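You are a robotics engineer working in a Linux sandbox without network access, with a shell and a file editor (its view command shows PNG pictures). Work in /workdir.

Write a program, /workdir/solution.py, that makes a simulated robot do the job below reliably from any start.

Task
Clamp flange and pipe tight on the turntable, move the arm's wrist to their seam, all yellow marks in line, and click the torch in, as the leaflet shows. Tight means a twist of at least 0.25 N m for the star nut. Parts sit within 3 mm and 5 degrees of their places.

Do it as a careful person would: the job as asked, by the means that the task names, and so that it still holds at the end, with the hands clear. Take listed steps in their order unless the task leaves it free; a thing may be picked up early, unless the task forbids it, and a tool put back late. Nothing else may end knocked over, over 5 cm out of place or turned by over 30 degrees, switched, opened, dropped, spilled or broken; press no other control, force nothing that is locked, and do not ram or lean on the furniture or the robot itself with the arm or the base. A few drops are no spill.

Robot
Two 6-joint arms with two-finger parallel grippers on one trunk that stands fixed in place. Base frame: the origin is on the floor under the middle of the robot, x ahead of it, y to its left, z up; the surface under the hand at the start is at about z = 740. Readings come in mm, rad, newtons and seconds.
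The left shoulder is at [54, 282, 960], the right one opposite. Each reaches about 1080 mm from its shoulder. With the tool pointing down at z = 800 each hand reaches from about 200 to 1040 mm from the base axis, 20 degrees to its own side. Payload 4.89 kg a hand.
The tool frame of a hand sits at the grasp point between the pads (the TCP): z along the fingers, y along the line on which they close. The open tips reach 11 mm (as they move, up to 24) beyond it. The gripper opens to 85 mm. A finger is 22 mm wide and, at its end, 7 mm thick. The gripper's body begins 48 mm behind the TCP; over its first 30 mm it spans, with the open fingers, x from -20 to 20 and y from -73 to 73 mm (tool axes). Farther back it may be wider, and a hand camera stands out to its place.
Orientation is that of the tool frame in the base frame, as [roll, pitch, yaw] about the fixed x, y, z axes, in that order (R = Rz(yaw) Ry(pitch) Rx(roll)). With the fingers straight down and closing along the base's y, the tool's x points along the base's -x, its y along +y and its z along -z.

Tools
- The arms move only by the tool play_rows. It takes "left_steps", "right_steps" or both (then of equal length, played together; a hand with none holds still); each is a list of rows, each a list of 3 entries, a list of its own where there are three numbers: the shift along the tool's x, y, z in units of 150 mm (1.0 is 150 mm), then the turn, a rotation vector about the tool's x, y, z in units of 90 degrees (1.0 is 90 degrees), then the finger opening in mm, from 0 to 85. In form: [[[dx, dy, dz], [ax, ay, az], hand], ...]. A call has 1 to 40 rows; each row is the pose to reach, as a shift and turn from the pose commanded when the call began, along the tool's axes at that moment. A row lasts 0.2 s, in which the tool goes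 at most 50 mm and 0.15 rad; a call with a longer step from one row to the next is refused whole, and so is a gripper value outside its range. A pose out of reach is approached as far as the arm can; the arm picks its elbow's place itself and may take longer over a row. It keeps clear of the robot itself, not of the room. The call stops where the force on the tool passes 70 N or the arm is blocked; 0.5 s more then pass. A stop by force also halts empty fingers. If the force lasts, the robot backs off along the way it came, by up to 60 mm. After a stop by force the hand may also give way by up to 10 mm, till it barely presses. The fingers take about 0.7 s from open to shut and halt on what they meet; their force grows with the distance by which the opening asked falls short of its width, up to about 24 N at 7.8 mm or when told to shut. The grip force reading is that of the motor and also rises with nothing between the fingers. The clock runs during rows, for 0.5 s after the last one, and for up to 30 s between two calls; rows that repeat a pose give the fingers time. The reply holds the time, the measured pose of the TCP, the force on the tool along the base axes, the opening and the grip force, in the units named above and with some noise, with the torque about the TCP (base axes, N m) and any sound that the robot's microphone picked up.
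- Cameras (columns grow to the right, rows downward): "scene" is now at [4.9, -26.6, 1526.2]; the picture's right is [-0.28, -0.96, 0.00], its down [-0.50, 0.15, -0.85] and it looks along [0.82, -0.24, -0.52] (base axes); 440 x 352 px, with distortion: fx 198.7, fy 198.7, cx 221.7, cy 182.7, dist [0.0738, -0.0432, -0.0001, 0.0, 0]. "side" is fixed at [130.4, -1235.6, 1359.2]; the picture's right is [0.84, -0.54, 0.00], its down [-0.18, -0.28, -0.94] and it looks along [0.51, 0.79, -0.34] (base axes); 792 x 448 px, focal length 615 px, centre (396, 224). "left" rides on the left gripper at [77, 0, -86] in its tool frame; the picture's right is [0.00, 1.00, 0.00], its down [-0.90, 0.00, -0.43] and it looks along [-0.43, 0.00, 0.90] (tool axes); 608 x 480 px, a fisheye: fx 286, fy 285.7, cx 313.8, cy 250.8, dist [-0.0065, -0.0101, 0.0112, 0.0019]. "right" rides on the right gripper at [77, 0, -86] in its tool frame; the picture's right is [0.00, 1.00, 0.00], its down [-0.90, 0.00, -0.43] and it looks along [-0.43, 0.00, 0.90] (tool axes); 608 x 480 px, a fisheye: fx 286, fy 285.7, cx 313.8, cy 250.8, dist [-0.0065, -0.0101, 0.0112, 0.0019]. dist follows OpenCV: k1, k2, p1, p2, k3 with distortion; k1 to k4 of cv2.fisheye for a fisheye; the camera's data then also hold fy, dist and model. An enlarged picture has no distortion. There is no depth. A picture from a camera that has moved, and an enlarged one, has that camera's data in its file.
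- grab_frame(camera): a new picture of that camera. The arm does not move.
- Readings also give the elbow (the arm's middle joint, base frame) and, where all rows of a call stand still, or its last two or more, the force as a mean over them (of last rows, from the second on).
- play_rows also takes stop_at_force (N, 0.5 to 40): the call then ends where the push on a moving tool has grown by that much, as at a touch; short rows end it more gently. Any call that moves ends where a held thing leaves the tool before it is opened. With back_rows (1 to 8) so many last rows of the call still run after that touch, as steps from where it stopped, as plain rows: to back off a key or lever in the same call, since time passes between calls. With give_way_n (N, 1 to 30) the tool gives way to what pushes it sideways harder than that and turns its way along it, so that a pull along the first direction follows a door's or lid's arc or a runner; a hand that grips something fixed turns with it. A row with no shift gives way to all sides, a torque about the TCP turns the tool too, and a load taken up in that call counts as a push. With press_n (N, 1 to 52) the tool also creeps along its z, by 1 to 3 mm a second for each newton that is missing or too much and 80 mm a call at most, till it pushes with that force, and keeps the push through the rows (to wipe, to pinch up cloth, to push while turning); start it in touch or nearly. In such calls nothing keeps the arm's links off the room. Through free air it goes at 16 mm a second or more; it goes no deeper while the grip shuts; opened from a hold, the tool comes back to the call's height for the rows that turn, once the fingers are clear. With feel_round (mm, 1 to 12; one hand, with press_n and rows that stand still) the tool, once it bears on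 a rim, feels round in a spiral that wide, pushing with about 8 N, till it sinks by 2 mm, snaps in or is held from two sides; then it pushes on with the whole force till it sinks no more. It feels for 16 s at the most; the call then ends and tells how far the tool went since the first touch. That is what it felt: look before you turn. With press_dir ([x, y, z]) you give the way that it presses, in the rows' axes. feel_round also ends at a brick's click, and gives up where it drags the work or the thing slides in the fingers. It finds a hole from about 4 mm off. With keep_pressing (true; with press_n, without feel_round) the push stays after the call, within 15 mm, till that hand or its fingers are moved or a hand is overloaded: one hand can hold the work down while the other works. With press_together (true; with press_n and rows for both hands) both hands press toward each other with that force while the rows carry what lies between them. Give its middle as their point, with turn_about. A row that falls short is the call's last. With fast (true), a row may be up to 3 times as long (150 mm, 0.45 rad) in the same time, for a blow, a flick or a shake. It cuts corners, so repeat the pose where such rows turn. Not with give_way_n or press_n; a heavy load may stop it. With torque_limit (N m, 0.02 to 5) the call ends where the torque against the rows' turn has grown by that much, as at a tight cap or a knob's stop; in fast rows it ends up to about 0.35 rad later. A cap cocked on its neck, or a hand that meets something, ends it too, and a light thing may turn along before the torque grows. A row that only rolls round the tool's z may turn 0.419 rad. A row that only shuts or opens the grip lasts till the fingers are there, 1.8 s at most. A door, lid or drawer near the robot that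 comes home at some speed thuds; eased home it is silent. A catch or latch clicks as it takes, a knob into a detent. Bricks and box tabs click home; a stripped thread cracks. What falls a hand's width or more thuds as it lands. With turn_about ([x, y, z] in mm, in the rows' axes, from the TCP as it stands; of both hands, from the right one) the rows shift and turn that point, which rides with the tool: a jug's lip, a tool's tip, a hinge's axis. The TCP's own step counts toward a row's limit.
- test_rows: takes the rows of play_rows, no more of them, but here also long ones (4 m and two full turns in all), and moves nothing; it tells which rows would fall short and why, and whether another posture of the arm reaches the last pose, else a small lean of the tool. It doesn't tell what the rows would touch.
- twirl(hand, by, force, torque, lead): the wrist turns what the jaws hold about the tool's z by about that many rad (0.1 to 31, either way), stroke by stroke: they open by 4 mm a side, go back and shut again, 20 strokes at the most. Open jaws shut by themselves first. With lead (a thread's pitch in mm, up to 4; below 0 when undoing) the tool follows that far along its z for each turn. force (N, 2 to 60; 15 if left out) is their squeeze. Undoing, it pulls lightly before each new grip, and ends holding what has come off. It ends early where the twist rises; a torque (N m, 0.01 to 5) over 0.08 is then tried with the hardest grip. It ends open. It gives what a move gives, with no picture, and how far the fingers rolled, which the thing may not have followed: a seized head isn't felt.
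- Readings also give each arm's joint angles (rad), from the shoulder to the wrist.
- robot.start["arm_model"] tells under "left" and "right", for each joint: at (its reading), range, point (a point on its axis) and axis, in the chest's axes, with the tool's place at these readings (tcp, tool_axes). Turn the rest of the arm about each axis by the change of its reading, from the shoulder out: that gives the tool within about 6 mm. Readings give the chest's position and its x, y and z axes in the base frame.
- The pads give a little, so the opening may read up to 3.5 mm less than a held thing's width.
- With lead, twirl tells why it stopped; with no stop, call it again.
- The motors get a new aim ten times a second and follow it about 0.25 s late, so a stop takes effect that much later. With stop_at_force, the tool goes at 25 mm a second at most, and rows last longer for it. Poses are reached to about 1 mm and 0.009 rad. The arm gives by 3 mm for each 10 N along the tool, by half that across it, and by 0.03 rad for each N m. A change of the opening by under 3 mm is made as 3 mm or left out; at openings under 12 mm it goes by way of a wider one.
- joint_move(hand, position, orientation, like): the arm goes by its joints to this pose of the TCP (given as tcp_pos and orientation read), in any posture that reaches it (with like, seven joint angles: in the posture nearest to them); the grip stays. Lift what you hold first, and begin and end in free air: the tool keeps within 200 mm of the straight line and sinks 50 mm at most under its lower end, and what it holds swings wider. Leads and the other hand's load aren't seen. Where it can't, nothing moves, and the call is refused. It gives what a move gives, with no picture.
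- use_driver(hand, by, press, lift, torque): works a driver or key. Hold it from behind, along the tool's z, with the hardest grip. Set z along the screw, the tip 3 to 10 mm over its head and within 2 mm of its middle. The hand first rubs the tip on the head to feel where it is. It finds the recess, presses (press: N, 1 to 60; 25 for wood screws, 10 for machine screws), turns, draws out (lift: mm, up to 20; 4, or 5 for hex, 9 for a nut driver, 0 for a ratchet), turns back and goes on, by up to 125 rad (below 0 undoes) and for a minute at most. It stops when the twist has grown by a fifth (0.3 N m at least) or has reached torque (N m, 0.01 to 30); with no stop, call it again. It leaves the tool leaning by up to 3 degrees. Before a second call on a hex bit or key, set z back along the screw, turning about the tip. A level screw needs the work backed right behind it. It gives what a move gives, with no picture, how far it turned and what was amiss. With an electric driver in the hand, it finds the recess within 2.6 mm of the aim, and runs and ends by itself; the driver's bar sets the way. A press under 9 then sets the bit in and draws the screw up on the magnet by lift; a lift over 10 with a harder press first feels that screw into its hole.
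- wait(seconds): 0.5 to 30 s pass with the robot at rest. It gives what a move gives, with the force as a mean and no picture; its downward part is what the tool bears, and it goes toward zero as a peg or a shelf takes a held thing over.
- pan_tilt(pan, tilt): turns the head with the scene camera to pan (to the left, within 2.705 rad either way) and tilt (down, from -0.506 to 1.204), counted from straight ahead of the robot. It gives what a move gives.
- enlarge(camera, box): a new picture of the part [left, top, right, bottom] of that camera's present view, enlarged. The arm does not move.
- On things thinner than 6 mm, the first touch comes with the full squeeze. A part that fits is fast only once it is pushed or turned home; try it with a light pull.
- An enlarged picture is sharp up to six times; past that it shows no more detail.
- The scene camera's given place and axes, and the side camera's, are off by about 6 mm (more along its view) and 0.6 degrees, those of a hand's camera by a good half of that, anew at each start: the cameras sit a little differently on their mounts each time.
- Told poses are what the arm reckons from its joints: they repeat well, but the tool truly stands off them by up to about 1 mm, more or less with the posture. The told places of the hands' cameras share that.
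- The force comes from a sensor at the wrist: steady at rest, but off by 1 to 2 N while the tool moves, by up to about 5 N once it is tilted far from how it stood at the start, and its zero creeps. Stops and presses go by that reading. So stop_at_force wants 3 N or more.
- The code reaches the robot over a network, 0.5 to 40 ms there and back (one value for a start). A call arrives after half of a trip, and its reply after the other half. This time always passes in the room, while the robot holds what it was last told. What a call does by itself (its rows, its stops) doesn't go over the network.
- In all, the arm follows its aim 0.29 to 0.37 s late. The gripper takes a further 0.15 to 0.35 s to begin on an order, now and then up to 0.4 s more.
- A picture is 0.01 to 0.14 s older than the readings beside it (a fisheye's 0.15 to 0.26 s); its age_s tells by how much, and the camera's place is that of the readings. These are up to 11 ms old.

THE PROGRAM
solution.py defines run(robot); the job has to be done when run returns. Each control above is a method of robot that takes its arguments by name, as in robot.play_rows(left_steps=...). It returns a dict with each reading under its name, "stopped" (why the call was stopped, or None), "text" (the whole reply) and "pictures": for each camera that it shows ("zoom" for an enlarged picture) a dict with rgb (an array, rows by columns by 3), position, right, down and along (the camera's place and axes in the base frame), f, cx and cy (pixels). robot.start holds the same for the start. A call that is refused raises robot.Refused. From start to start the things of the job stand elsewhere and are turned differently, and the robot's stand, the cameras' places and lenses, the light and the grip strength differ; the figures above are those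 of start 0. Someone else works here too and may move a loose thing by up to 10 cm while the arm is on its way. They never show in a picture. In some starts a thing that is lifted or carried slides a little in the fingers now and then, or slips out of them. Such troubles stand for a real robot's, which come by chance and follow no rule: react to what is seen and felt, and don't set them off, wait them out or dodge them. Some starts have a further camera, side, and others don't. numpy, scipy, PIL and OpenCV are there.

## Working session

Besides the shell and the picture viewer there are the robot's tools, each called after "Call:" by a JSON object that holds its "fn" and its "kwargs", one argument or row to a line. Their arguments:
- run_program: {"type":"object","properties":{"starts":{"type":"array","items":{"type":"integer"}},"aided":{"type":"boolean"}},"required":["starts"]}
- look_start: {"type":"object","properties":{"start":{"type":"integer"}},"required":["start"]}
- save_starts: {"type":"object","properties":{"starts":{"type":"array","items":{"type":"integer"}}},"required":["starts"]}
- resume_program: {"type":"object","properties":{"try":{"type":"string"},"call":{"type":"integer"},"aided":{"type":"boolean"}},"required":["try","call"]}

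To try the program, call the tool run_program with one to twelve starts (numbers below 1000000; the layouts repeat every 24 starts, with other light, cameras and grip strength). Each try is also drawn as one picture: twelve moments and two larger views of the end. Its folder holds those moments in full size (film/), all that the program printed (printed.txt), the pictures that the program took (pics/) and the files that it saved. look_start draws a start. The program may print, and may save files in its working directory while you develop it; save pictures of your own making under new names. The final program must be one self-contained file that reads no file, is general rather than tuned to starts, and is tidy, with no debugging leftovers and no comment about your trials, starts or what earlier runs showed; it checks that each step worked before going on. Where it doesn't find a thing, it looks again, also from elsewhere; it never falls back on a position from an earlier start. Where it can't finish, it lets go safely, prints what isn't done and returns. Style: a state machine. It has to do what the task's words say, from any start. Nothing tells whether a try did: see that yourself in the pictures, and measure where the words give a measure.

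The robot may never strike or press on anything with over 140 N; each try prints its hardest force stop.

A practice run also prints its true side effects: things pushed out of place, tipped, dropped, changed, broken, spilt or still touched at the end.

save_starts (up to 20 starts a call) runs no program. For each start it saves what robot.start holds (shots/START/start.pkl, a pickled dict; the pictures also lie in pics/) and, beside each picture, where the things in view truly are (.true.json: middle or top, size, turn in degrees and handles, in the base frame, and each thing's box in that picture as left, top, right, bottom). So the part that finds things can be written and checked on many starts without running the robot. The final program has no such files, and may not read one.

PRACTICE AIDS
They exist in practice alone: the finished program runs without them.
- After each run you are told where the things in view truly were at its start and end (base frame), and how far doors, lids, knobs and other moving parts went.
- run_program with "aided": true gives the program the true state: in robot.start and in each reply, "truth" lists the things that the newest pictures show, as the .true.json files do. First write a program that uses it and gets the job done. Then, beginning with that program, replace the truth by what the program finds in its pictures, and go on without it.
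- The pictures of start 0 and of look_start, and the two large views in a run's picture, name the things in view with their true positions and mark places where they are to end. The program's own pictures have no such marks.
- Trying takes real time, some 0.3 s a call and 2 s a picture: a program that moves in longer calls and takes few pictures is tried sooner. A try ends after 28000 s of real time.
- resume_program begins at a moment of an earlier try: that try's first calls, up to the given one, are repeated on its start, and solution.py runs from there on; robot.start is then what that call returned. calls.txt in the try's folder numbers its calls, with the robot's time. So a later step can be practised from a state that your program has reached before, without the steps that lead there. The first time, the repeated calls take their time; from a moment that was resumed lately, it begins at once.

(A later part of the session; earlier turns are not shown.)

```bash
cd /workdir && cat src/a_geometry.py src/b_models.py src/c_vision.py
```

```text
"""Sets up the pipe-weld trainer as its leaflet shows.

The mandrel, flange, pipe, washer and star nut go onto the turntable's stud, the nut is
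tightened, the wrist, forearm and upper arm are turned to their yellow marks, and the torch is
clicked into the wrist. Things are found by fitting their outlines to the pictures of the hand
cameras. Lengths are in mm, angles in degrees, and "height" counts from the bench top.
"""
import collections
import functools
import itertools
from dataclasses import dataclass

import cv2
import numpy as np
from scipy.spatial.transform import Rotation

X, Y, Z = np.eye(3)
BENCH = 740.0


# ---------------------------------------------------------------------------- geometry

def length(v):
    return np.sqrt(np.einsum("...i,...i", v, v))


def unit(v):
    v = np.asarray(v, float)
    return v / (length(v)[..., None] + 1e-12)


def cross(a, b):
    return np.array([a[1] * b[2] - a[2] * b[1], a[2] * b[0] - a[0] * b[2], a[0] * b[1] - a[1] * b[0]])


def spin(vector):
    """The rotation matrix of a rotation vector in degrees."""
    return cv2.Rodrigues(np.radians(np.asarray(vector, float)))[0]


def turn(axis, angle):
    return spin(unit(axis) * angle)


def angle_between(a, b):
    return np.degrees(np.arccos(np.clip(unit(a) @ unit(b), -1, 1)))


def angle_of(R):
    return np.degrees(np.arccos(np.clip((np.trace(R) - 1) / 2, -1, 1)))


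def swing(a, b):
    """The rotation vector that takes direction a to direction b by the shortest way."""
    return unit(cross(a, b)) * angle_between(a, b)


def on_bench(point, height=0.0):
    return np.array([point[0], point[1], BENCH + height])


class Pose:
    def __init__(self, p=(0, 0, 0), R=np.eye(3)):
        self.p, self.R = np.asarray(p, float), R
        self.x, self.y, self.z = R.T

    def __matmul__(self, other):
        return Pose(self.at(other.p), self.R @ other.R)

    def at(self, local):
        return self.p + np.asarray(local, float) @ self.R.T

    def local(self, points):
        return (points - self.p) @ self.R

    def inverse(self):
        return Pose(-self.p @ self.R, self.R.T)

    def shifted(self, shift):
        return Pose(self.p + shift, self.R)

    def turned(self, vector, about):
        R = spin(vector)
        return Pose(about + R @ (self.p - about), R @ self.R)


def about_axis(pose, bearing):
    return pose @ Pose(R=turn(Z, bearing))


# ---------------------------------------------------------------------------- shapes
# A body is a list of (shape, pose). Each shape answers in its own frame.

def ring(radius, height, count, lobes=0.0):
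    """Points and tangents round a circle, or round a six-lobed star with notches that deep."""
    angle = (np.arange(count + 1)[:, None] + [0, 0.01]) * 2 * np.pi / count
    r = radius - lobes * (1 - np.abs(np.cos(3 * angle)))
    points = np.stack([r * np.cos(angle), r * np.sin(angle), np.full_like(r, height)], -1)[:-1]
    return points[:, 0], unit(points[:, 1] - points[:, 0])


class Lathe:
    """A solid of revolution about z, given by (height, radius) pairs from the bottom up."""

    def __init__(self, colour, profile, bores=(), lobes=0.0):
        self.colour, self.lobes = colour, lobes
        bottom, top = profile[0][0], profile[-1][0]
        spans = [(*a, *b) for a, b in zip(profile, profile[1:]) if b[0] > a[0]]
        self.walls = [s for s in spans if s[2] - s[0] >= 4 and not lobes]
        self.cores = [(h0, h1, min(r0, r1) - lobes) for h0, r0, h1, r1 in spans]
        self.hulls = np.array([(h0, h1, max(r0, r1)) for h0, r0, h1, r1 in spans])
        self.middle = Z * (bottom + top) / 2
        self.extent = np.hypot((top - bottom) / 2, self.hulls[:, 2].max())
        path = np.array([(bottom, 0), *profile, (top, 0)], float)
        circles = [b for a, b, c in zip(path, path[1:], path[2:]) if angle_between(b - a, c - b) > 35]
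        circles += [(h, r) for r in bores for h in (bottom, top)]
        self.rims = [ring(r, h, int(np.clip(3 * r, 16, 72)), lobes) for h, r in circles if r > 2]
        skin = []
        for h0, r0, h1, r1 in spans:
            count = round((h1 - h0) / 7)
            for t in (np.arange(count) + 0.5) / max(count, 1):
                points = ring(r0 + t * (r1 - r0) - lobes / 2, h0 + t * (h1 - h0), 12)[0]
                skin.append((points, unit(points * [1, 1, 0])))
        inner = max((r for r in bores if r < profile[-1][1] - 4), default=0)    # a thin tube's mouth counts as a face
        faces = [(bottom, inner, profile[0][1]), (top, profile[-1][1], inner)]
        faces += [(a[0], a[1], b[1]) for a, b in zip(profile, profile[1:]) if a[0] == b[0]]
        for h, below, above in faces:
            if abs(below - above) > 3:
                skin.append((ring((below + above) / 2, h, 12)[0], np.tile(Z * np.sign(below - above), (12, 1))))
        self.skin = [np.vstack(column) for column in zip(*skin)]

    def edges(self, eye):
        lines = []
        for points, tangents in self.rims:
            facing = ((eye - points) * np.cross(tangents, Z)).sum(1) > 0
            near_end = (points[:, 2] > self.middle[2]) == (eye[2] > self.middle[2])
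            lines.append((points[facing | near_end], tangents[facing | near_end]) if self.lobes else (points, tangents))
        azimuth, distance = np.arctan2(eye[1], eye[0]), np.hypot(eye[0], eye[1]) + 1e-9
        for h0, r0, h1, r1 in self.walls:
            cosine = (r0 + (r1 - r0) * (eye[2] - h0) / (h1 - h0)) / distance
            if abs(cosine) < 0.97:
                t = np.linspace(0.1, 0.9, int(np.clip((h1 - h0) / 2, 3, 20)))[:, None]
                for a in azimuth + np.arccos(cosine) * np.array([1, -1]):
                    out = np.array([np.cos(a), np.sin(a), 0])
                    along = (r1 - r0) * out + (h1 - h0) * Z
                    lines.append((r0 * out + h0 * Z + t * along, np.tile(unit(along), (len(t), 1))))
        return [np.vstack(column) for column in zip(*lines)]

    def hides(self, points, eye):
        ray = eye - points + 1e-9
        a, b = (ray[:, :2] ** 2).sum(1), (ray[:, :2] * points[:, :2]).sum(1)
        c = (points[:, :2] ** 2).sum(1)
        hidden = np.zeros(len(points), bool)
        for h0, h1, r in self.cores:
            root = np.sqrt(np.maximum(b * b - a * (c - (r - 0.25) ** 2), 0))
            ends = (np.array([[h0 + 0.25], [h1 - 0.25]]) - points[:, 2]) / ray[:, 2]
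            enter = np.maximum(np.maximum((-b - root) / a, ends.min(0)), 0)
            hidden |= enter < np.minimum(np.minimum((-b + root) / a, ends.max(0)), 1)
        return hidden

    def distance(self, points):
        h0, h1, r = self.hulls.T[:, :, None]
        side = np.hypot(points[:, 0], points[:, 1]) - r
        end = np.maximum(h0 - points[:, 2], points[:, 2] - h1)
        outside = np.hypot(np.maximum(side, 0), np.maximum(end, 0))
        return (outside + np.minimum(np.maximum(side, end), 0)).min(0)

    def cloud(self):
        return np.vstack([ring(r, h, 12)[0] for h0, h1, r in self.hulls
                          for h in np.linspace(h0, h1, 2 + int((h1 - h0) / 12))])


class Block:
    """A box between two corners. Only the rim of its top counts as an outline, and only if asked."""

    def __init__(self, colour, xs, ys, zs, outlined=False):
        self.colour, self.outlined = colour, outlined
        self.low, self.high = np.sort(np.array([xs, ys, zs], float)).T
        self.middle, self.extent = (self.low + self.high) / 2, length(self.high - self.low) / 2
        top = np.array([self.low + (self.high - self.low) * [u, v, 1]
                        for u in (0.1, 0.3, 0.7, 0.9) for v in (0.1, 0.3, 0.7, 0.9)])
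        self.skin = [top, np.tile(Z, (len(top), 1))]

    def edges(self, eye):
        corners = self.low + (self.high - self.low) * np.array([[0, 0, 1], [1, 0, 1], [1, 1, 1], [0, 1, 1]])
        t = np.linspace(0.05, 0.95, 30 if self.outlined else 0)[:, None]
        lines = [(a + t * (b - a), np.tile(unit(b - a), (len(t), 1)))
                 for a, b in zip(corners, np.roll(corners, 1, 0))]
        return [np.vstack(column) for column in zip(*lines)]

    def hides(self, points, eye):
        ends = (np.array([self.low + 0.25, self.high - 0.25])[:, None] - points) / (eye - points + 1e-9)
        return np.maximum(ends.min(0).max(1), 0) < np.minimum(ends.max(0).min(1), 1)

    def distance(self, points):
        beyond = np.maximum(self.low - points, points - self.high)
        return length(np.maximum(beyond, 0)) + np.minimum(beyond.max(1), 0)

    def cloud(self):
        counts = 2 + ((self.high - self.low) / 13).astype(int)
        grid = np.array(list(itertools.product(*map(range, counts)))) / (counts - 1)
        return self.low + grid[((grid == 0) | (grid == 1)).any(1)] * (self.high - self.low)


def placed(shapes, pose=Pose()):
    return [(shape, pose) for shape in shapes]


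def cloud(body):
    return np.vstack([pose.at(shape.cloud()) for shape, pose in body])


def bounds(body):
    """The middles and radii of balls round the body's shapes."""
    return (np.array([pose.p + pose.R @ shape.middle for shape, pose in body]),
            np.array([shape.extent for shape, _ in body]))


def hidden(points, eye, body):
    """Which of the points the body hides from the eye."""
    result = np.zeros(len(points), bool)
    if len(points):
        rays = unit(points - eye)
        mean = unit(rays.mean(0))
        fan = np.arccos(min((rays @ mean).min(), 1))
        middles, extents = bounds(body)
        ways = middles - eye
        sizes = extents / length(ways)
        near = (sizes >= 1) | (np.arccos(np.clip(unit(ways) @ mean, -1, 1)) < fan + np.arcsin(np.minimum(sizes, 1)))
        for shape, pose in itertools.compress(body, near):
            result |= shape.hides(pose.local(points), pose.local(eye))
    return result


def clearance(points, body, enough=30.0):
    """The least distance from the points to the body, up to a distance that is enough."""
    middles, extents = bounds(body)
    gaps = np.sqrt(np.maximum((points ** 2).sum(1) - 2 * middles @ points.T + (middles ** 2).sum(1)[:, None], 0))
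    gaps -= extents[:, None]
    least = enough
    for (shape, pose), gap, nearest in zip(body, gaps, gaps.min(1)):
        if nearest < least:
            least = min(least, shape.distance(pose.local(points[gap < least])).min())
    return least


# ---------------------------------------------------------------------------- the hand

CAMERA = Pose([76.7, 0, -86], np.array([[0, 1, 0], [-0.9026, 0, -0.4305], [-0.4305, 0, 0.9026]]).T)
HOUSING = [Block(None, (-28, 28), (-50, 50), (-100, -80)),
           Block(None, (66, 102), (-14, 14), (-128, -88)),
           Block(None, (-57, -25), (-20, 20), (-128, -83)),
           Lathe(None, [(-300, 60), (-190, 60), (-190, 42), (-100, 42)])]


def tip_reach(opening):
    """How far the finger tips stand beyond the TCP."""
    return np.interp(opening, [0, 15, 27, 40, 58, 70, 85], [24.4, 24.7, 24, 22.7, 19.7, 16.5, 11.2])


@functools.lru_cache(maxsize=None)
def fingers(opening):
    tip, half = tip_reach(opening), opening / 2
    shapes = [Block(None, (-21, 21), (-63 - opening / 8, 63 + opening / 8), (-90, -47))]
    for side in (1, -1):
        shapes += [Block(None, (-11, 11), (side * half, side * (half + 8)), (tip - 18, tip)),
                   Block(None, (-11, 11), (side * half, side * (half + 13)), (tip - 38, tip - 18)),
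                   Block(None, (-20, 20), (side * (half + 1), side * min(half + 34, 73)), (-48, tip - 38))]
    return shapes


@functools.lru_cache(maxsize=None)
def hand_cloud(opening):
    return cloud(placed(fingers(opening) + HOUSING))


# ---------------------------------------------------------------------------- the loose things

@dataclass(frozen=True, eq=False)
class Thing:
    """A loose thing. Its z axis points up when it is in place; the torch's points to its tail."""
    name: str
    shapes: list
    colour: str             # what gives it away on the bench
    cue: float              # where along its axis that colour is
    width: float            # across the place where it is gripped to be fitted
    waists: tuple           # where along its axis it can be gripped when it lies, and how wide it is there
    rests: tuple            # the tilts at which it can come to rest, the wanted one first
    grips: tuple = ()       # the grips in which it is fitted: the fingers' slant and place along its axis
    seat: float = 0.0       # its height on the turntable
    guide: float = 0.0      # the height of the top of what it slides onto
    bearings: tuple = (0,)  # the turns about its axis that look different
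    leans: range = range(7, 90, 10)     # the tilts at which it may lean on something

    def body(self, pose):
        return placed(self.shapes, pose)

    def points(self):
        return cloud(placed(self.shapes))

    def middle(self):
        return (self.points.min(0) + self.points.max(0)) / 2

    def radius(self):
        return length(self.points - self.middle).max()

    def resting(self, point, tilt, yaw=0.0, bearing=0.0):
        """Its pose when it rests at that tilt with its cue over the point."""
        R = turn(Z, yaw) @ turn(Y, tilt) @ turn(Z, bearing)
        return Pose(point - self.cue * R[:, 2] * [1, 1, 0] - Z * (self.points @ R[2]).min(), R)


STUD_TOP = 160.5
MANDREL = Thing("mandrel", [Lathe("copper", [(0, 23.4), (0.5, 23.9), (7.5, 23.9), (8, 23.4), (8, 13.3), (34, 13.3),
                                            (36, 11.3)], [5.25])],
                "copper", cue=14, width=26.7, waists=((29, 26.7), (34, 26.7), (4, 47.8)), rests=(0, 112, 180),
                grips=((25, 29), (12, 39), (0, 39)), seat=67, guide=STUD_TOP, leans=range(7, 180, 10))
FLANGE = Thing("flange", [Lathe("steel", [(0, 28.4), (0.5, 28.9), (11.5, 28.9), (12, 28.4)], [13.6])],
               "steel", cue=6, width=58, waists=((14, 58),), rests=(0, 90),
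               grips=((25, 16), (32, 16), (12, 16), (0, 16)), seat=75, guide=103)
PIPE = Thing("pipe", [Lathe("iron", [(0, 16.8), (50, 16.8)], [13.6])],
             "iron", cue=25, width=33.7, waists=((25, 33.7),), rests=(0, 90),
             grips=((12, 34), (25, 34), (0, 34)), seat=87, guide=103)
WASHER = Thing("washer", [Lathe("brass", [(0, 19.45), (0.5, 19.95), (9.5, 19.95), (10, 19.45)], [5.25])],
               "brass", cue=5, width=40, waists=((14, 40),), rests=(0, 90),
               grips=((12, 16), (0, 16), (25, 16)), seat=137, guide=STUD_TOP)
NUT = Thing("star nut", [Lathe("red", [(15, 21.2), (27.7, 21.2), (29, 19.5), (30, 14)], lobes=3.5),
                         Lathe("red", [(0, 10.9), (15, 10.9)], [5])],
            "red", cue=18, width=39.5, waists=((22, 39.5), (15, 39.5)), rests=(0, 60, 90, 180),
            grips=((0, 21),), seat=147, guide=STUD_TOP, bearings=(0, 10, 20, 30, 40, 50), leans=range(7, 180, 10))
TORCH = Thing("torch", [Lathe("copper", [(-115, 0.6), (-100, 2.5), (-100, 6.1), (-86, 8.95), (-56, 8.95)]),
                        Lathe("steel", [(-56, 7.05), (-40, 7.05), (-40, 8), (-34, 11), (0, 11), (0, 15.95),
                                        (7.1, 15.95)]),
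                        Lathe("iron", [(7.1, 13.45), (62, 13.45), (70, 10.2)]), Lathe("brass", [(70, 6.8), (76, 6.8)])],
              "copper", cue=-76, width=26.9, waists=((28, 26.9), (50, 26.9), (-22, 22), (-68, 17.9)), rests=(90,),
              guide=60, grips=tuple((slant, along) for along in (28, 42, 55) for slant in (90, 75, 105, 60, 120)),
              leans=range(65, 120, 10))
PARTS = [MANDREL, FLANGE, PIPE, WASHER, NUT]
REVERSIBLE = [FLANGE, PIPE, WASHER]

STAND = Thing("torch stand", [Lathe("iron", [(4, 18), (122, 18)], [12.8]), Block(None, (-12, 12), (-52, 52), (0, 7)),
                              Block("plate", (-30, 30), (-30, 30), (0, 4), outlined=True)],
              "iron", cue=0, width=36, waists=(), rests=(0,), leans=range(0))
LEAFLET = [Block("paper", (0, 298), (-210, 210), (-3, 0), outlined=True)]


# ---------------------------------------------------------------------------- the rig

STUD = Pose([-100, 210, 0])
PLATE = Block("plate", (-170, 45), (-50, 285), (0, 8), outlined=True)
COLUMN = Lathe(None, [(8, 34), (21, 34), (21, 18), (180.5, 18), (180.5, 35.5), (187.3, 35.5)])
DRIVE = [Block("green", (-50, 50), (-50, 50), (8, 54)), Block(None, (50, 125), (-21, 21), (8, 52))]
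TURNTABLE = Lathe(None, [(58.5, 44.8), (67, 44.8), (67, 4.85), (STUD_TOP - 1, 4.85), (STUD_TOP, 4)])
HUB = Lathe("teal", [(188, 22), (215, 22)])
UPPER_LINK = Block("teal", (0, 120), (-14, 14), (191, 213))
ELBOW = [Lathe("teal", [(148, 20.5), (180.5, 20.5)]), Lathe(None, [(180.5, 35.5), (187.3, 35.5)]),
         Block("teal", (0, 60), (-11, 11), (150, 172))]
WRIST_DIAL = [Lathe(None, [(-40.5, 18), (-32, 18)]), Lathe("teal", [(-32, 18), (-22, 18)])]
SOCKET = Lathe("teal", [(-15, 18), (15, 18)], [12.6])
HANDLE_STEM = Lathe(None, [(18, 3.5), (36, 3.5)])
UPPER_KNOB = Lathe("red", [(215, 8), (224, 11), (249.3, 11), (252.3, 8)])
FORE_KNOB = Lathe("red", [(172, 8), (181, 11), (207, 11), (210, 8)])
WRIST_KNOB = Lathe("red", [(36, 6.5), (37.5, 8), (68.5, 8), (70, 6.5)])
COLLAR_TOP = np.array([-8.0, 27.9])     # of the torch in the socket: ahead of and above the wrist's axis
BENCH_TOP = Block(None, (-345, 390), (-480, 780), (-40, 0))
FLOORS = [BENCH_TOP, PLATE, *STAND.shapes[1:]]
BENCH_BACK = [Block(None, (240, 390), (-480, 780), (0, 120)), Block(None, (370, 400), (-480, 780), (0, 500))]


@dataclass(frozen=True, eq=False)
class Joint:
    name: str
    index: int
    goal: float             # where its yellow marks are in line
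    detents: range
    knob: Lathe
    width: float
    grip: float             # how far along the knob's axis it is gripped
    lag: float              # how far it stays behind the hand that turns it


DETENT_PULL = 2.0           # from how far a detent draws its joint in
WRIST = Joint("wrist", 2, 45, range(0, 61, 15), WRIST_KNOB, width=16, grip=54, lag=2)
FOREARM = Joint("forearm", 1, 90, range(15, 121, 15), FORE_KNOB, width=22, grip=202, lag=3)
UPPER_ARM = Joint("upper arm", 0, 0, range(-15, 106, 15), UPPER_KNOB, width=22, grip=240, lag=0.3)
JOINTS = [UPPER_ARM, FOREARM, WRIST]


class Rig:
    """The turntable and the teaching arm, with the origin on the bench under the column."""

    def __init__(self, base, angles):
        self.base, self.angles = base, np.array(angles, float)
        self.stud = base @ STUD
        self.upper = base @ Pose(R=turn(Z, 90 + angles[0]))
        self.fore = self.upper @ Pose([120, 0, 0], turn(Z, angles[1]))
        self.socket = self.fore @ Pose([100, 0, 161], turn(X, -angles[2]))
        self.knobs = [self.upper @ Pose([120, 0, 0]), self.fore @ Pose([48.2, 0, 0]),
                      self.socket @ Pose(R=turn(X, -90))]
        self.hinges = [(base.p, base.z), (self.fore.p, base.z), (self.socket.p, -self.socket.x)]

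    def changed(self, shift=np.zeros(3), yaw=0.0, bends=np.zeros(3)):
        return Rig(Pose(self.base.p + shift, turn(Z, yaw) @ self.base.R), self.angles + bends)

    def bent(self, joint, angle):
        return self.changed(bends=np.eye(3)[joint.index] * (angle - self.angles[joint.index]))

    def fixed(self):
        return placed([PLATE, COLUMN], self.base) + placed([TURNTABLE, *DRIVE], self.stud)

    def arm(self):
        return (placed([HUB, UPPER_LINK], self.upper) + placed([HUB, *ELBOW], self.fore)
                + placed(WRIST_DIAL, self.socket @ Pose(R=turn(Y, 90)))
                + [(SOCKET, self.socket), (HANDLE_STEM, self.knobs[2])]
                + [(joint.knob, pose) for joint, pose in zip(JOINTS, self.knobs)])

    def body(self):
        return self.fixed() + self.arm()


# ---------------------------------------------------------------------------- pictures

# Colours are told apart by their hue, saturation and lightness against the bench's wood.
COLOURS = {"red": [(-33, 5), (0.45, 9), (-9, 9)], "copper": [(-58, -33), (0.42, 9), (-9, 9)],
           "brass": [(-90, -62), (0.48, 9), (-9, 9)], "green": [(-130, -92), (0.15, 0.6), (-0.7, 9)],
           "teal": [(-180, -130), (0.17, 9), (-9, -0.1)], "steel": [(-180, 180), (0, 0.14), (-0.7, 9)],
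           "plate": [(-180, 180), (0, 0.15), (-0.9, 0)], "iron": [(-180, 180), (0, 0.36), (-9, -0.42)],
           "paper": [(-180, 180), (0, 0.14), (-0.35, 9)]}


class View:
    """A picture of a hand camera, with the camera's pose and the fingers that stand in its way."""

    def __init__(self, picture, tool, opening, mount, white):
        self.lens, self.tool, self.white = picture, tool, white
        self.rgb = np.asarray(picture["rgb"], np.float32)
        self.smooth = cv2.GaussianBlur(self.rgb, (0, 0), 1.0)
        self.size = np.array(self.rgb.shape[1::-1])
        self.told = Pose(tool.at(CAMERA.p), np.array([picture[k] for k in ("right", "down", "along")]).T)
        self.fingers = placed(fingers(round(opening)), tool)
        self.calibrate(mount)

    def calibrate(self, mount):
        self.camera = self.told @ Pose(mount[:3], spin(mount[3:]))

    def tints(self):
        red, green, blue = np.log((cv2.GaussianBlur(self.rgb, (0, 0), 0.7) + 8) / (self.white + 8)).transpose(2, 0, 1)
        u, v = red - green + 0.1, blue - green - 0.24
        shade = np.dstack([np.degrees(np.arctan2(v, u)), np.hypot(u, v), (red + green + blue) / 3])
        return {name: np.float32(cv2.inRange(shade, *np.array(limits, float).T) > 0) for name, limits in COLOURS.items()}

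    @functools.lru_cache(maxsize=4)
    def ridges(self, blur):
        """How clear an edge there is near each pixel, for eight directions of its normal."""
        image = cv2.GaussianBlur(self.rgb, (0, 0), blur)
        across, down = (cv2.Sobel(image, -1, *order) * blur / 8 for order in ((1, 0), (0, 1)))
        slopes = [length(across * np.cos(a) + down * np.sin(a)) for a in np.arange(8) * np.pi / 8]
        return np.array([np.tanh(np.maximum(slopes[k] - slopes[k - 4], 0) / 12) for k in range(8)], np.float32)

    def pixels(self, points):
        return project(self.lens, self.camera.local(points))

    def scale(self, point):
        """Pixels to the mm at that point."""
        return self.lens["f"] / length(point - self.camera.p)

    def shows(self, points, blockers, margin=3):
        pixels = self.pixels(points)
        inside = ((pixels > margin) & (pixels < self.size - 1 - margin)).all(1)
        inside &= unit(self.camera.local(points))[:, 2] > 0.55
        inside[inside] = ~hidden(points[inside], self.camera.p, list(blockers) + self.fingers)
        return inside

    def outline(self, body, blockers=()):
        """The body's visible edges: their points on each shape, and all their pixels and normals."""
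        edges = [shape.edges(pose.local(self.camera.p)) for shape, pose in body]
        points = np.vstack([pose.at(e[0]) for (_, pose), e in zip(body, edges)])
        tangents = np.vstack([e[1] @ pose.R.T for (_, pose), e in zip(body, edges)])
        seen = self.shows(points, body + list(blockers))
        pixels = self.pixels(points[seen])
        along = unit(self.pixels(points[seen] + 0.05 * tangents[seen]) - pixels)
        picks = np.split(seen, np.cumsum([len(e[0]) for e in edges])[:-1])
        return [e[0][pick] for e, pick in zip(edges, picks)], pixels, along[:, ::-1] * [-1, 1]

    def surface(self, body, blockers=()):
        """Points on the body's visible faces, by their colour."""
        faces = {}
        for shape, pose in body:
            points, normals = pose.at(shape.skin[0]), shape.skin[1] @ pose.R.T
            points = points[(unit(self.camera.p - points) * normals).sum(1) > 0.4]
            points = points[self.shows(points, body + list(blockers))]
            if len(points) and shape.colour:
                faces.setdefault(shape.colour, []).append(points)
        return {colour: np.vstack(points) for colour, points in faces.items()}

    def spots(self, points):
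        """The rows and columns in which the points show."""
        pixels = np.clip(self.pixels(points.reshape(-1, 3)).round(), 0, self.size - 1).astype(int)
        return pixels[:, 1].reshape(points.shape[:-1]), pixels[:, 0].reshape(points.shape[:-1])

    def colouring(self, body, shifts, blockers=()):
        """For each shift of the body, the share of its visible faces that have their colour."""
        hits = [self.tints[colour][self.spots(points + shifts[:, None])]
                for colour, points in self.surface(body, blockers).items()]
        return np.hstack(hits).mean(1) if hits else np.zeros(len(shifts))

    def likeness(self, body, shifts, slack, blockers=()):
        """For each shift of the body, how well it suits the picture if it may be off by the slack."""
        edges, _, normals = self.outline(body, blockers)
        points = np.vstack([pose.at(p) for (_, pose), p in zip(body, edges)])
        if len(points) < 20:
            return np.zeros(len(shifts))
        some = np.linspace(0, len(points) - 1, min(len(points), 160)).astype(int)
        ways = np.round(np.arctan2(normals[some, 1], normals[some, 0]) * 8 / np.pi).astype(int) % 8
        ridges = self.ridges(max(round(slack * self.scale(points[0])), 1))
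        edge = ridges[(ways, *self.spots(points[some] + shifts[:, None]))].sum(1) / (len(some) + 8)
        return edge + 0.4 * self.colouring(body, shifts, blockers)

    def snap(self, pixels, normals, width):
        """How far along each normal the nearest clear edge lies, and how much to trust it."""
        steps = np.arange(-width - 1, width + 1.01, 0.5)
        along = normals[:, ::-1] * [1, -1]
        strip = 0
        for side in (-2, 0, 2):
            at = (pixels[:, None] + steps[:, None] * normals[:, None] + side * along[:, None]).astype(np.float32)
            strip = strip + cv2.remap(self.smooth, at[..., 0], at[..., 1], cv2.INTER_CUBIC,
                                      borderMode=cv2.BORDER_REPLICATE) / 3
        slope = length(strip[:, 2:] - strip[:, :-2])
        before, here, after, steps = slope[:, :-2], slope[:, 1:-1], slope[:, 2:], steps[2:-2]
        merit = np.minimum(here, 25) * np.exp(-0.5 * (steps / (0.6 * width)) ** 2)
        merit *= (here >= before) & (here > after) & (here > 3)
        best = np.arange(len(pixels)), merit.argmax(1)
        bend = np.minimum(before[best] - 2 * here[best] + after[best], -1e-6)
        offset = steps[best[1]] + np.clip(0.25 * (before[best] - after[best]) / bend, -0.5, 0.5)
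        return offset, np.minimum(here[best] / 12, 1) * (merit[best] > 0)

    def support(self, body, blockers=()):
        """The share of the body's visible outline that lies on an edge in the picture."""
        _, pixels, normals = self.outline(body, blockers)
        if len(pixels) < 20:
            return 0.0
        offset, trust = self.snap(pixels, normals, 4)
        slack = 0.7 + 0.25 * self.scale(body[0][1].p)
        return float(np.mean((np.abs(offset) < slack) * np.minimum(2 * trust, 1)))

    def quality(self, body, blockers=()):
        """How surely the body is there, from 0 to 1.5, by its edges and its colours."""
        return self.support(body, blockers) + 0.5 * self.colouring(body, np.zeros((1, 3)), blockers)[0]


def project(lens, points):
    """The pixels of points that are given in the camera's frame."""
    across, depth = points[:, :2], points[:, 2]
    if lens.get("model") == "fisheye":
        angle = np.arctan2(length(across), depth)
        radius = angle * np.polyval([*lens["dist"][::-1], 1], angle ** 2)
        across = unit(across) * radius[:, None]
    else:
        across = across / np.maximum(depth, 1)[:, None]
    return across * [lens["f"], lens.get("fy", lens["f"])] + [lens["cx"], lens["cy"]]


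def lattice(reach, pitch, axes=(X, Y)):
    steps = np.arange(-(reach // pitch), reach // pitch + 1) * pitch
    return np.array(list(itertools.product(steps, repeat=len(axes)))) @ np.array(axes)


def match(view, guesses, build, shifts, slack, blockers=()):
    """The guess, and the shift of its body, that suit the picture best, and how well."""
    scores = np.array([view.likeness(build(guess), shifts, slack, blockers) for guess in guesses])
    best, shift = np.unravel_index(scores.argmax(), scores.shape)
    return guesses[best], shifts[shift], scores.max()


def fit(views, build, spread, widths, blockers=()):
    """The parameters at which build(parameters, view) gives a body that lies on the views' edges.

    The parameters start at zero and are expected to stay within about their spread. The widths
    are the search widths for edges, in pixels, from round to round.
    """
    spread = np.asarray(spread, float)
    x = np.zeros(len(spread))
    for width in widths:
        rows, gaps, trusts = [], [], []
        for view in views:
            points, pixels, normals = view.outline(build(x, view), blockers)
            if not len(pixels):
                continue
            columns = []
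            for step in np.eye(len(x)) * 0.02:
                moved = np.vstack([pose.at(p) for (_, pose), p in zip(build(x + step, view), points)])
                columns.append(((view.pixels(moved) - pixels) * normals).sum(1) / 0.02)
            gap, trust = view.snap(pixels, normals, width)
            rows.append(np.array(columns).T), gaps.append(gap), trusts.append(trust)
        if not rows:
            break
        slopes, gap, trust = np.vstack(rows), np.concatenate(gaps), np.concatenate(trusts)
        prior = (max(width / 2, 2) / spread) ** 2
        change = np.zeros(len(x))
        for softness in np.geomspace(width, max(width / 6, 0.5), 6):
            weight = trust ** 2 / (1 + ((gap - slopes @ change) / softness) ** 2)
            weighted = slopes.T * weight
            change = np.linalg.solve(weighted @ slopes + np.diag(prior), weighted @ gap - prior * x)
        x += change
    return x
```

```bash
cd /workdir && cat src/d_scene.py src/e_hand.py
```

```text
# ---------------------------------------------------------------------------- finding things

LIKELY = 0.55                   # a likeness that is worth a close look
SURE, CLEAR = 0.95, 1.25        # a quality that will do, and one that leaves no room for a better guess


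def nudged(pose, x, frame=np.eye(3)):
    """The pose, shifted by the first three numbers and turned by the last three, along the frame's axes."""
    return pose.turned(frame @ x[3:6], pose.p).shifted(frame @ x[:3])


def widths_for(view, point, doubt):
    """Search widths in pixels that start wide enough for a doubt of so many mm."""
    return np.geomspace(max(doubt * view.scale(point), 4), 2.5, 5).round()


def wood_colour(view):
    """The colour of the bench top, from its warm pixels that aren't overexposed."""
    points = on_bench(view.tool.p + 220 * X) + lattice(260, 6)
    rgb = view.smooth[view.spots(points[view.shows(points, [])])]
    warmth = np.log((rgb[:, 0] + 8) / (rgb[:, 2] + 8))
    wood = rgb[(warmth > 0.18) & (warmth < 0.6) & (rgb.max(1) < 253)]
    return np.percentile(wood, 60, axis=0) if len(wood) > 50 else np.median(rgb, axis=0)


def patches(view, colour, middle, blockers):
    """The places on the bench, round the middle, where a patch of the colour stands out."""
    points = on_bench(middle, 12) + lattice(640, 5)
    tinted = view.tints[colour][view.spots(points)].reshape(round(len(points) ** 0.5), -1)
    contrast = cv2.GaussianBlur(tinted, (0, 0), 3) - cv2.GaussianBlur(tinted, (0, 0), 9)
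    peaks = points[((contrast == cv2.dilate(contrast, np.ones((9, 9)))) & (contrast > 0.04)).ravel()]
    return peaks[view.shows(peaks, blockers)]


def find_rig(view):
    """The rig with its joints at their detents, or None."""
    guesses = [Rig(Pose(on_bench(view.tool.p + [ahead, aside, 0]), turn(Z, yaw)), [90, 45, 0])
               for ahead in (130, 280, 430) for aside in range(-450, 451, 150) for yaw in range(-28, 29, 7)]
    rig, shift, _ = match(view, guesses, Rig.fixed, lattice(75, 7.5), 4)
    guesses = [rig.changed(shift, yaw) for yaw in range(-6, 7, 2)]
    rig, shift, _ = match(view, guesses, Rig.fixed, lattice(21, 3), 1.5)
    rig = rig.changed(shift)
    x = fit([view], lambda x, _: rig.changed(x * [1, 1, 0], x[2]).fixed(), [5, 5, 3], (4, 3, 2))
    rig = find_detents(view, rig.changed(x * [1, 1, 0], x[2]))
    return rig if view.support(rig.fixed(), rig.arm()) > 0.45 else None


def find_detents(view, rig):
    for joint in JOINTS * 2:
        guesses = [rig.bent(joint, angle) for angle in joint.detents]
        rig = match(view, guesses, Rig.arm, lattice(4, 2), 2, rig.fixed())[0]
    return rig


def calibrate(hand, views, rig, rig_doubt):
    """Finds how the hand's camera sits on its mount, and the rig's exact place, from views of the rig."""
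    def build(x, view):
        seen_from = view.camera @ (view.told @ Pose(x[:3], spin(x[3:6]))).inverse()
        return [(shape, seen_from @ pose) for shape, pose in rig.changed(x[6:9], x[9]).body()]

    for view in views:
        view.calibrate(np.zeros(6))
    spread = [3, 3, 3, 0.35, 0.35, 0.35] + [rig_doubt * k for k in (1, 1, 0.1, 0.1)]
    x = fit(views, build, spread, (12, 8, 6, 4, 3, 2.5, 2.5))
    hand.mount = x[:6]
    for view in views:
        view.calibrate(hand.mount)
    return rig.changed(x[6:9], x[9])


def in_sight(view, thing, pose, blockers):
    """One if enough of the thing shows in the view to judge it by, and more than one line of it; else less."""
    normals = view.outline(thing.body(pose), blockers)[2]
    roundness = np.linalg.eigvalsh(normals.T @ normals / max(len(normals), 1))[0]
    return min(view.shows(pose.at(thing.points), blockers).mean() / 0.6, roundness / 0.15, 1)


def rough_rests(view, thing, ways, blockers):
    """For each spot and tilt of the ways, and each yaw: the likeness, best first, the place and the angles."""
    shifts, rests = lattice(66 if thing is STAND else 22, 2), []
    for spot, tilt in ways:
        for yaw in range(0, 360, 4 if thing is TORCH else 15) if tilt % 180 else (0,):
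            guesses = [np.array([tilt, yaw, bearing]) for bearing in thing.bearings]
            angles, shift, score = match(view, guesses, lambda angles: thing.body(thing.resting(spot, *angles)),
                                         shifts, 1.5, blockers)
            rests.append((score, spot + shift, angles))
    return sorted(rests, key=lambda rest: -rest[0])


def fine_rests(view, thing, ways, blockers):
    """The likeliest rests whose axes differ, each fitted to the view: its quality, first tilt and pose."""
    axes = []
    for _, point, angles in rough_rests(view, thing, ways, blockers):
        axis = thing.resting(point, *angles).z
        if len(axes) < 10 and all(angle_between(axis, other) > 16 for other in axes):
            axes.append(axis)
            spread = [3, 3, 1, 3, 6, 6] if angles[0] % 180 else [3, 3, 0.1, 0.1, 0.1, 6]
            x = fit([view], lambda x, _: thing.body(thing.resting(point + x[:3], *angles + x[3:])), spread,
                    widths_for(view, point, 4), blockers)
            pose = thing.resting(point + x[:3], *angles + x[3:])
            yield view.quality(thing.body(pose), blockers) * in_sight(view, thing, pose, blockers), angles[0], pose


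class Scene:
    """What is known of the things on the bench."""

    def __init__(self, rig):
        self.rig, self.leaflet = rig, None
        self.loose = {}         # the poses of the things that lie about
        self.fitted = []        # the parts that sit on the stud, and the torch once it is in

    def seat(self, thing):
        if thing is TORCH:
            return self.rig.socket @ Pose(15 * Z)
        return self.rig.stud @ Pose(thing.seat * Z)

    def gap(self, thing, pose):
        """How far out of its seat the thing is at that pose; infinite if it isn't on the way in."""
        offset = self.seat(thing).local(pose.p)
        return offset[2] if length(offset[:2]) < 12 and offset[2] > -5 else np.inf

    def stack(self):
        return [item for part in self.fitted if part is not TORCH for item in part.body(self.seat(part))]

    def torch_in_socket(self):
        return TORCH in self.fitted or TORCH in self.loose and self.gap(TORCH, self.loose[TORCH]) < 4

    def arm(self, rig, without=None):
        carries = without is not TORCH and self.torch_in_socket()
        return rig.arm() + (TORCH.body(rig.socket @ Pose(15 * Z)) if carries else [])

    def clutter(self, without=None):
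        body = placed(LEAFLET, self.leaflet) if self.leaflet else []
        return body + [item for thing, pose in self.loose.items() for item in thing.body(pose)
                       if thing is not without and not (thing is TORCH and self.torch_in_socket())]

    def visible(self, without=None):
        """All that can hide something."""
        return self.rig.fixed() + self.arm(self.rig, without) + self.stack() + self.clutter(without)

    def floor(self, point):
        """The point of the rig's plate or of the bench's free front part under that point, or None."""
        local = (self.rig.base.local(point) * [1, 1, 0])[None]
        if BENCH_TOP.distance(local - Z)[0] > 0 or BENCH_BACK[0].distance(local + Z)[0] < 0:
            return None
        return on_bench(point, PLATE.high[2] if PLATE.distance(local + Z)[0] < 0 else 0)

    def find_leaflet(self, view):
        def standing(point, yaw, lean):
            return Pose(point, turn(Z, yaw) @ turn(Y, lean - 90))

        sheet, blockers = functools.partial(placed, LEAFLET), self.rig.body()
        guesses = [standing(self.rig.base.at([x, y, 0]), yaw, 23)
                   for yaw in range(-24, 25, 4) for x in (50, 170) for y in range(130, 620, 120)]
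        pose, shift, _ = match(view, guesses, sheet, lattice(60, 6), 4, blockers)
        guesses = [standing(pose.p + shift, np.degrees(np.arctan2(-pose.y[0], pose.y[1])) + yaw, lean)
                   for yaw in range(-6, 7, 2) for lean in range(17, 30, 3)]
        pose, shift, score = match(view, guesses, sheet, lattice(21, 3), 2, blockers)
        if score > 0.75:
            self.leaflet = pose.shifted(shift)

    def search(self, hand, view, thing, thorough=False):
        """Looks closely at the likeliest places for the thing in the view. True if it is at one of them."""
        blockers = self.visible(without=thing)
        spots = list(patches(view, thing.colour, self.rig.base.at(BENCH_TOP.middle), blockers))
        if thorough and thing in (FLANGE, PIPE):
            tiles = PLATE.middle + lattice(180, 36)
            spots += list(self.rig.base.at(tiles[PLATE.distance(tiles) < 0]))
        tilts, places = thing.rests if thorough else thing.rests[:1], []
        for spot in (spot for spot in map(self.floor, spots) if spot is not None):
            score, point, angles = rough_rests(view, thing, itertools.product([spot], tilts), blockers)[0]
            pose = thing.resting(point, *angles)
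            places.append((score * in_sight(view, thing, pose, blockers), pose))
        places.sort(key=lambda place: -place[0])
        return any(self.inspect(hand, thing, pose) for score, pose in places[:5 if thorough else 3] if score > LIKELY)

    def inspect(self, hand, thing, expected):
        """Looks closely where the thing is expected and notes its pose. True if it is there."""
        return self.identify(hand.look_at(expected.at(thing.middle), thing.radius + 22), thing, expected)

    def identify(self, view, thing, expected):
        """Tries the thing as it should rest, then as it can rest, then leaning on what is next to it."""
        blockers, floor = self.visible(without=thing), self.floor(expected.at(thing.middle))
        if floor is None:
            return False
        spot, solids = on_bench(expected.at(thing.cue * Z), floor[2] - BENCH), self.rig.fixed() + self.clutter(thing)
        trials = [[(spot, tilt)] for tilt in thing.rests]
        if clearance(spot[None], solids, 200) < thing.radius + 20:
            trials += [[(on_bench(spot, height), tilt) for tilt in thing.leans] for height in {0, floor[2] - BENCH}]
        best, found = SURE, None
        for ways in trials:
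            for quality, tilt, pose in fine_rests(view, thing, ways, blockers) if best < CLEAR else ():
                gap, leans = clearance(pose.at(thing.points), solids), tilt not in thing.rests
                quality -= 0.1 * (tilt != thing.rests[0]) + 0.05 * leans + 0.2 * (gap < -4 or leans and gap > 5)
                if quality > best:
                    best, found = quality, pose
        note("identify", thing.name, [round(float(best), 2)], *((found.p, found.z) if found else ("none at", spot)))
        if found:
            self.loose[thing] = found
        return bool(found)

    def find_at_seat(self, view, thing):
        """Notes the thing's pose if it is on the stud or in the socket, home, stuck or cocked. True if it is."""
        seat, blockers = self.seat(thing), self.visible(without=thing)
        self.loose.pop(thing, None)
        gaps = np.arange(0, thing.guide - thing.seat + 5, 4)
        straight = [about_axis(seat, bearing).shifted(gap * seat.z) for gap in gaps for bearing in thing.bearings]
        cocked = [seat @ Pose(gap * Z, turn(turn(Z, way) @ X, tilt))
                  for gap in gaps for way in range(0, 360, 30) for tilt in (6, 14, 22)]
        searches = [(straight, lattice(2, 1, [seat.z]), [0.6, 0.6, 2, 1, 1, 6])]
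        if thing in (FLANGE, PIPE):
            searches.append((cocked, lattice(8, 2), [2, 2, 2, 5, 5, 6]))
        for guesses, shifts, spread in searches:
            pose, shift, _ = match(view, guesses, thing.body, shifts, 1, blockers)
            pose = pose.shifted(shift)
            x = fit([view], lambda x, _: thing.body(nudged(pose, x, seat.R)), spread,
                    widths_for(view, pose.p, 2.5), blockers)
            pose = nudged(pose, x, seat.R)
            quality = view.quality(thing.body(pose), blockers)
            note("at seat", thing.name, round(quality, 2), seat.local(pose.p), np.round(pose.z, 3).tolist())
            if quality > SURE:
                self.loose[thing] = pose
                return True
        return False

    def read_joints(self, view):
        """The angles of the teaching arm's joints, or None if the view doesn't show them and the wrist's knob."""
        blockers, sightings = self.rig.fixed() + self.stack() + self.clutter(), []
        near = [angle + np.arange(-4, 5, 2) for angle in self.rig.angles]
        anywhere = [range(joint.detents.start, joint.detents.stop, 3) for joint in JOINTS]
        for ranges, doubt in ((near, 0), (anywhere, 0.05)):
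            rig = self.rig
            for joint in JOINTS * 2:
                guesses = [rig.bent(joint, angle) for angle in ranges[joint.index]]
                rig = match(view, guesses, self.arm, np.zeros((1, 3)), 2, blockers)[0]
            x = fit([view], lambda x, _: self.arm(rig.changed(x[3:], bends=x[:3])), [3, 3, 3, 0.3, 0.3, 0.3],
                    widths_for(view, rig.socket.p, 4), blockers)
            rig = rig.changed(x[3:], bends=x[:3])
            support = view.support(self.arm(rig), blockers)
            knob = view.quality([(WRIST_KNOB, rig.knobs[WRIST.index])], blockers + self.arm(rig))
            note("joints", rig.angles, x[3:], round(support, 2), round(knob, 2))
            if support > 0.45 and knob > 0.8:
                sightings.append((support + knob - doubt, rig.angles))
        if not sightings:
            return None
        angles = max(sightings, key=lambda sighting: sighting[0])[1]
        detents = np.round(angles / 15) * 15
        return np.where(np.abs(angles - detents) < DETENT_PULL, detents, angles)

    def measure_load(self, view, load, mate):
        """Notes how the load sits in the fingers; gives how far off its mate seems in the same view."""
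        thing, tool = load.thing, view.tool
        shifts = np.vstack([lattice(12, 1, (tool.x, tool.z)) + k * tool.y for k in (-1, 0, 1)])

        def moved(pose, x):
            return about_axis(nudged(pose, x, tool.R), x[9])

        sightings = []
        for middle in (0, 8, -8, 16, -16, 24, -24):
            guesses = [about_axis((tool @ load.pose).turned((middle + k) * tool.y, tool.at(10 * Z)), bearing)
                       for k in (-3, 0, 3) for bearing in thing.bearings]
            pose, shift, _ = match(view, guesses, thing.body, shifts, 0.7)
            pose = pose.shifted(shift)
            x = fit([view], lambda x, _: thing.body(moved(pose, x)) + [(s, p.shifted(x[6:9])) for s, p in mate],
                    [6, 1, 6, 1, 4, 1, 0.5, 0.5, 0.3, 6], widths_for(view, pose.p, 2))
            sightings.append((view.quality(thing.body(moved(pose, x))) - 0.004 * abs(middle), moved(pose, x), x[6:9]))
        quality, pose, offset = max(sightings, key=lambda sighting: sighting[0])
        note("load", thing.name, [round(float(s[0]), 2) for s in sightings], "moved", (tool.inverse() @ pose).p - load.pose.p,
             tool.R.T @ swing((tool @ load.pose).z, pose.z), "mate", offset)
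        if quality > SURE - 0.1:
            load.pose = tool.inverse() @ pose
        return offset


# ---------------------------------------------------------------------------- moving a hand

DOWN = np.diag([-1.0, 1, -1])
UPPER_ARM_LENGTH, FOREARM_LENGTH, LINK_RADIUS = 425.0, 392.2, 55.0
WRIST_BACK, WRIST_AHEAD, WRIST_ASIDE = 242.0, 99.7, 133.5
MOST_STRETCH, MOST_ROLL = 814.0, 168.0


class Mishap(Exception):
    """A step has not gone as planned."""


@dataclass
class Load:
    thing: Thing
    pose: Pose              # in the tool's frame
    width: float


class Hand:
    """One arm: its readings, its kinematics, its camera and its plain moves."""

    def __init__(self, robot, side):
        self.robot, self.side = robot, side
        self.inward = 1 if side == "right" else -1
        self.shoulder = np.add(robot.start["chest position"], robot.start["arm_model"][side]["point"][0])
        self.lens = robot.start["pictures"][side]
        self.mount, self.white = np.zeros(6), np.ones(3)
        self.grip, self.load = 85, None
        self.read(robot.start)
        self.aim = self.pose

    def read(self, reply):
        readings = {key[len(self.side) + 1:]: value for key, value in reply.items() if key.startswith(self.side)}
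        self.pose = Pose(readings["tcp_pos"], Rotation.from_euler("xyz", readings["orientation"]).as_matrix())
        self.force = np.array(readings.get("mean force", readings["wrist_force"]))
        self.torque = np.array(readings["wrist_torque"])
        self.opening, self.reply, self.settled = readings["opening"], reply, False

    def heard(self, sound):
        return any("heard" in line and sound in line for line in self.reply["text"].splitlines())

    # kinematics

    def wrist(self, p, z):
        """The wrist's centre from the shoulder, the normal of the arm's plane and the fifth joint's axis."""
        centre = p - WRIST_BACK * z - self.shoulder
        azimuth = np.arctan2(centre[1], centre[0]) - np.arcsin(
            self.inward * min(WRIST_ASIDE / length(centre[:2]), 1))
        normal = np.array([-np.sin(azimuth), np.cos(azimuth), 0])
        return centre, normal, unit(cross(z, normal))

    def roll(self, pose):
        axis = self.wrist(pose.p, pose.z)[2]
        return np.degrees(np.arctan2(axis @ pose.y, -axis @ pose.x))

    def rolled(self, p, z, roll=0.0):
        """The tool's pose with the last joint at that angle; at 0 the camera is on the shoulder's side."""
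        x = turn(z, roll) @ -self.wrist(p, z)[2]
        return Pose(p, np.array([x, cross(z, x), z]).T)

    def leaning(self, p, lean, roll=0.0):
        """A pose with the fingers down and leaning away from the shoulder by that angle."""
        away = unit((p - self.shoulder) * [1, 1, 0])
        return self.rolled(p, turn(cross(away, Z), lean) @ -Z, roll)

    def links(self, pose):
        """Points along the forearm and the wrist, or None if the arm can't take that pose."""
        centre, normal, axis = self.wrist(pose.p, pose.z)
        bend = centre - WRIST_AHEAD * axis
        end = bend - self.inward * WRIST_ASIDE * normal
        stretch = length(end)
        if not 280 < stretch < MOST_STRETCH or abs(pose.z @ normal) > 0.88 or abs(self.roll(pose)) > MOST_ROLL:
            return None
        cosine = (UPPER_ARM_LENGTH ** 2 + stretch ** 2 - FOREARM_LENGTH ** 2) / (2 * UPPER_ARM_LENGTH * stretch)
        elbow = turn(normal, -np.degrees(np.arccos(cosine))) @ unit(end) * UPPER_ARM_LENGTH
        return self.shoulder + np.vstack([np.linspace(elbow, end, 12), np.linspace(end, bend, 4),
                                          np.linspace(bend, centre, 4)])

    def reaches(self, pose, spare=0.0):
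        """Whether the arm can take the pose, and go that much farther."""
        return all(self.links(pose.shifted(k * unit(pose.p - self.shoulder))) is not None for k in {0, spare})

    def eased(self, pose, about):
        """The pose, leaned about that point by the few degrees that it takes to come within reach."""
        side = unit(cross(pose.p - self.shoulder, Z))
        poses = (pose.turned(lean * side, about) for lean in np.arange(0, 4.1, 0.5))
        return next((leaned for leaned in poses if self.reaches(leaned, spare=4)), pose)

    def between(self, a, b, step, turn_step=7.0):
        """Poses from a to b on a straight line, with the last joint staying within its range."""
        rolls, tilt = (self.roll(a), self.roll(b)), swing(a.z, b.z)
        count = 1 + int(max(length(b.p - a.p) / step, angle_of(a.R.T @ b.R) / turn_step))
        while True:
            poses = [self.rolled(a.p + t * (b.p - a.p), spin(t * tilt) @ a.z, np.interp(t, (0, 1), rolls))
                     for t in np.linspace(0, 1, count + 1)]
            if all(angle_of(p.R.T @ q.R) < turn_step + 1 for p, q in zip(poses, poses[1:])) or count > 200:
                return poses[1:]
            count += 2

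    # moves

    def move(self, *goals, step=40, rest=0, grip=None, **options):
        """Goes through the goals in rows of that length, and rests for some rows. True if it was stopped."""
        poses = []
        for a, b in zip((self.aim, *goals), goals):
            poses += poses[-1:] + self.between(a, b, step)
        self.grip = self.grip if grip is None else grip
        return self.follow(poses + [goals[-1]] * rest, **options)

    def follow(self, poses, **options):
        """Plays one row for each pose. True if it was stopped."""
        while poses:
            near = list(itertools.takewhile(lambda p: angle_of(self.aim.R.T @ p.R) < 160, poses[:40]))
            poses = poses[len(near):]
            if self.play(near, **options):
                return True
        return False

    def play(self, poses, **options):
        steps = [self.aim.inverse() @ pose for pose in poses]
        rows = [[(s.p / 150).tolist(), (Rotation.from_matrix(s.R).as_rotvec(degrees=True) / 90).tolist(),
                 float(self.grip)] for s in steps]
        self.read(self.robot.play_rows(**{self.side + "_steps": rows}, **options))
        stopped = bool(self.reply["stopped"])
        astray = length(self.pose.p - poses[-1].p) > 2.5 and length(self.force) < 8
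        self.aim = self.pose if stopped or astray or "press_n" in options else poses[-1]
        self.mind_load()
        return stopped

    def mind_load(self):
        if self.load and self.opening < self.load.width - 10:
            name, self.load = self.load.thing.name, None
            raise Mishap(f"the {name} slipped out")

    def travel(self, *goals, **options):
        """A move through free air."""
        if self.move(*goals, **options) or length(self.pose.p - goals[-1].p) > 6:
            raise Mishap(f"the {self.side} hand didn't get through: {self.reply['stopped']}")

    def set_fingers(self, opening):
        self.load = None
        self.move(self.aim, grip=opening)

    def settle(self):
        """Lets the arm come to rest, as the pictures are older than the readings."""
        if not self.settled:
            self.read(self.robot.wait(seconds=0.5))
            self.settled = True
            self.mind_load()

    # pictures

    def look(self):
        self.settle()
        picture = self.robot.grab_frame(camera=self.side)["pictures"][self.side]
        return View(picture, self.pose, self.opening, self.mount, self.white)

    def look_at(self, point, radius):
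        """An enlarged picture of what lies within that radius of the point."""
        self.settle()
        seen = (self.pose @ CAMERA).local(point)
        size = np.array(self.lens["rgb"].shape[1::-1])
        half = np.clip(self.lens["f"] * radius / length(seen), 51, 200)
        middle = np.clip(project(self.lens, seen[None])[0], half, size - half)
        box = [int(v) for v in (*(middle - half), *(middle + half))]
        picture = self.robot.enlarge(camera=self.side, box=box)["pictures"]["zoom"]
        return View(picture, self.pose, self.opening, self.mount, self.white)
```

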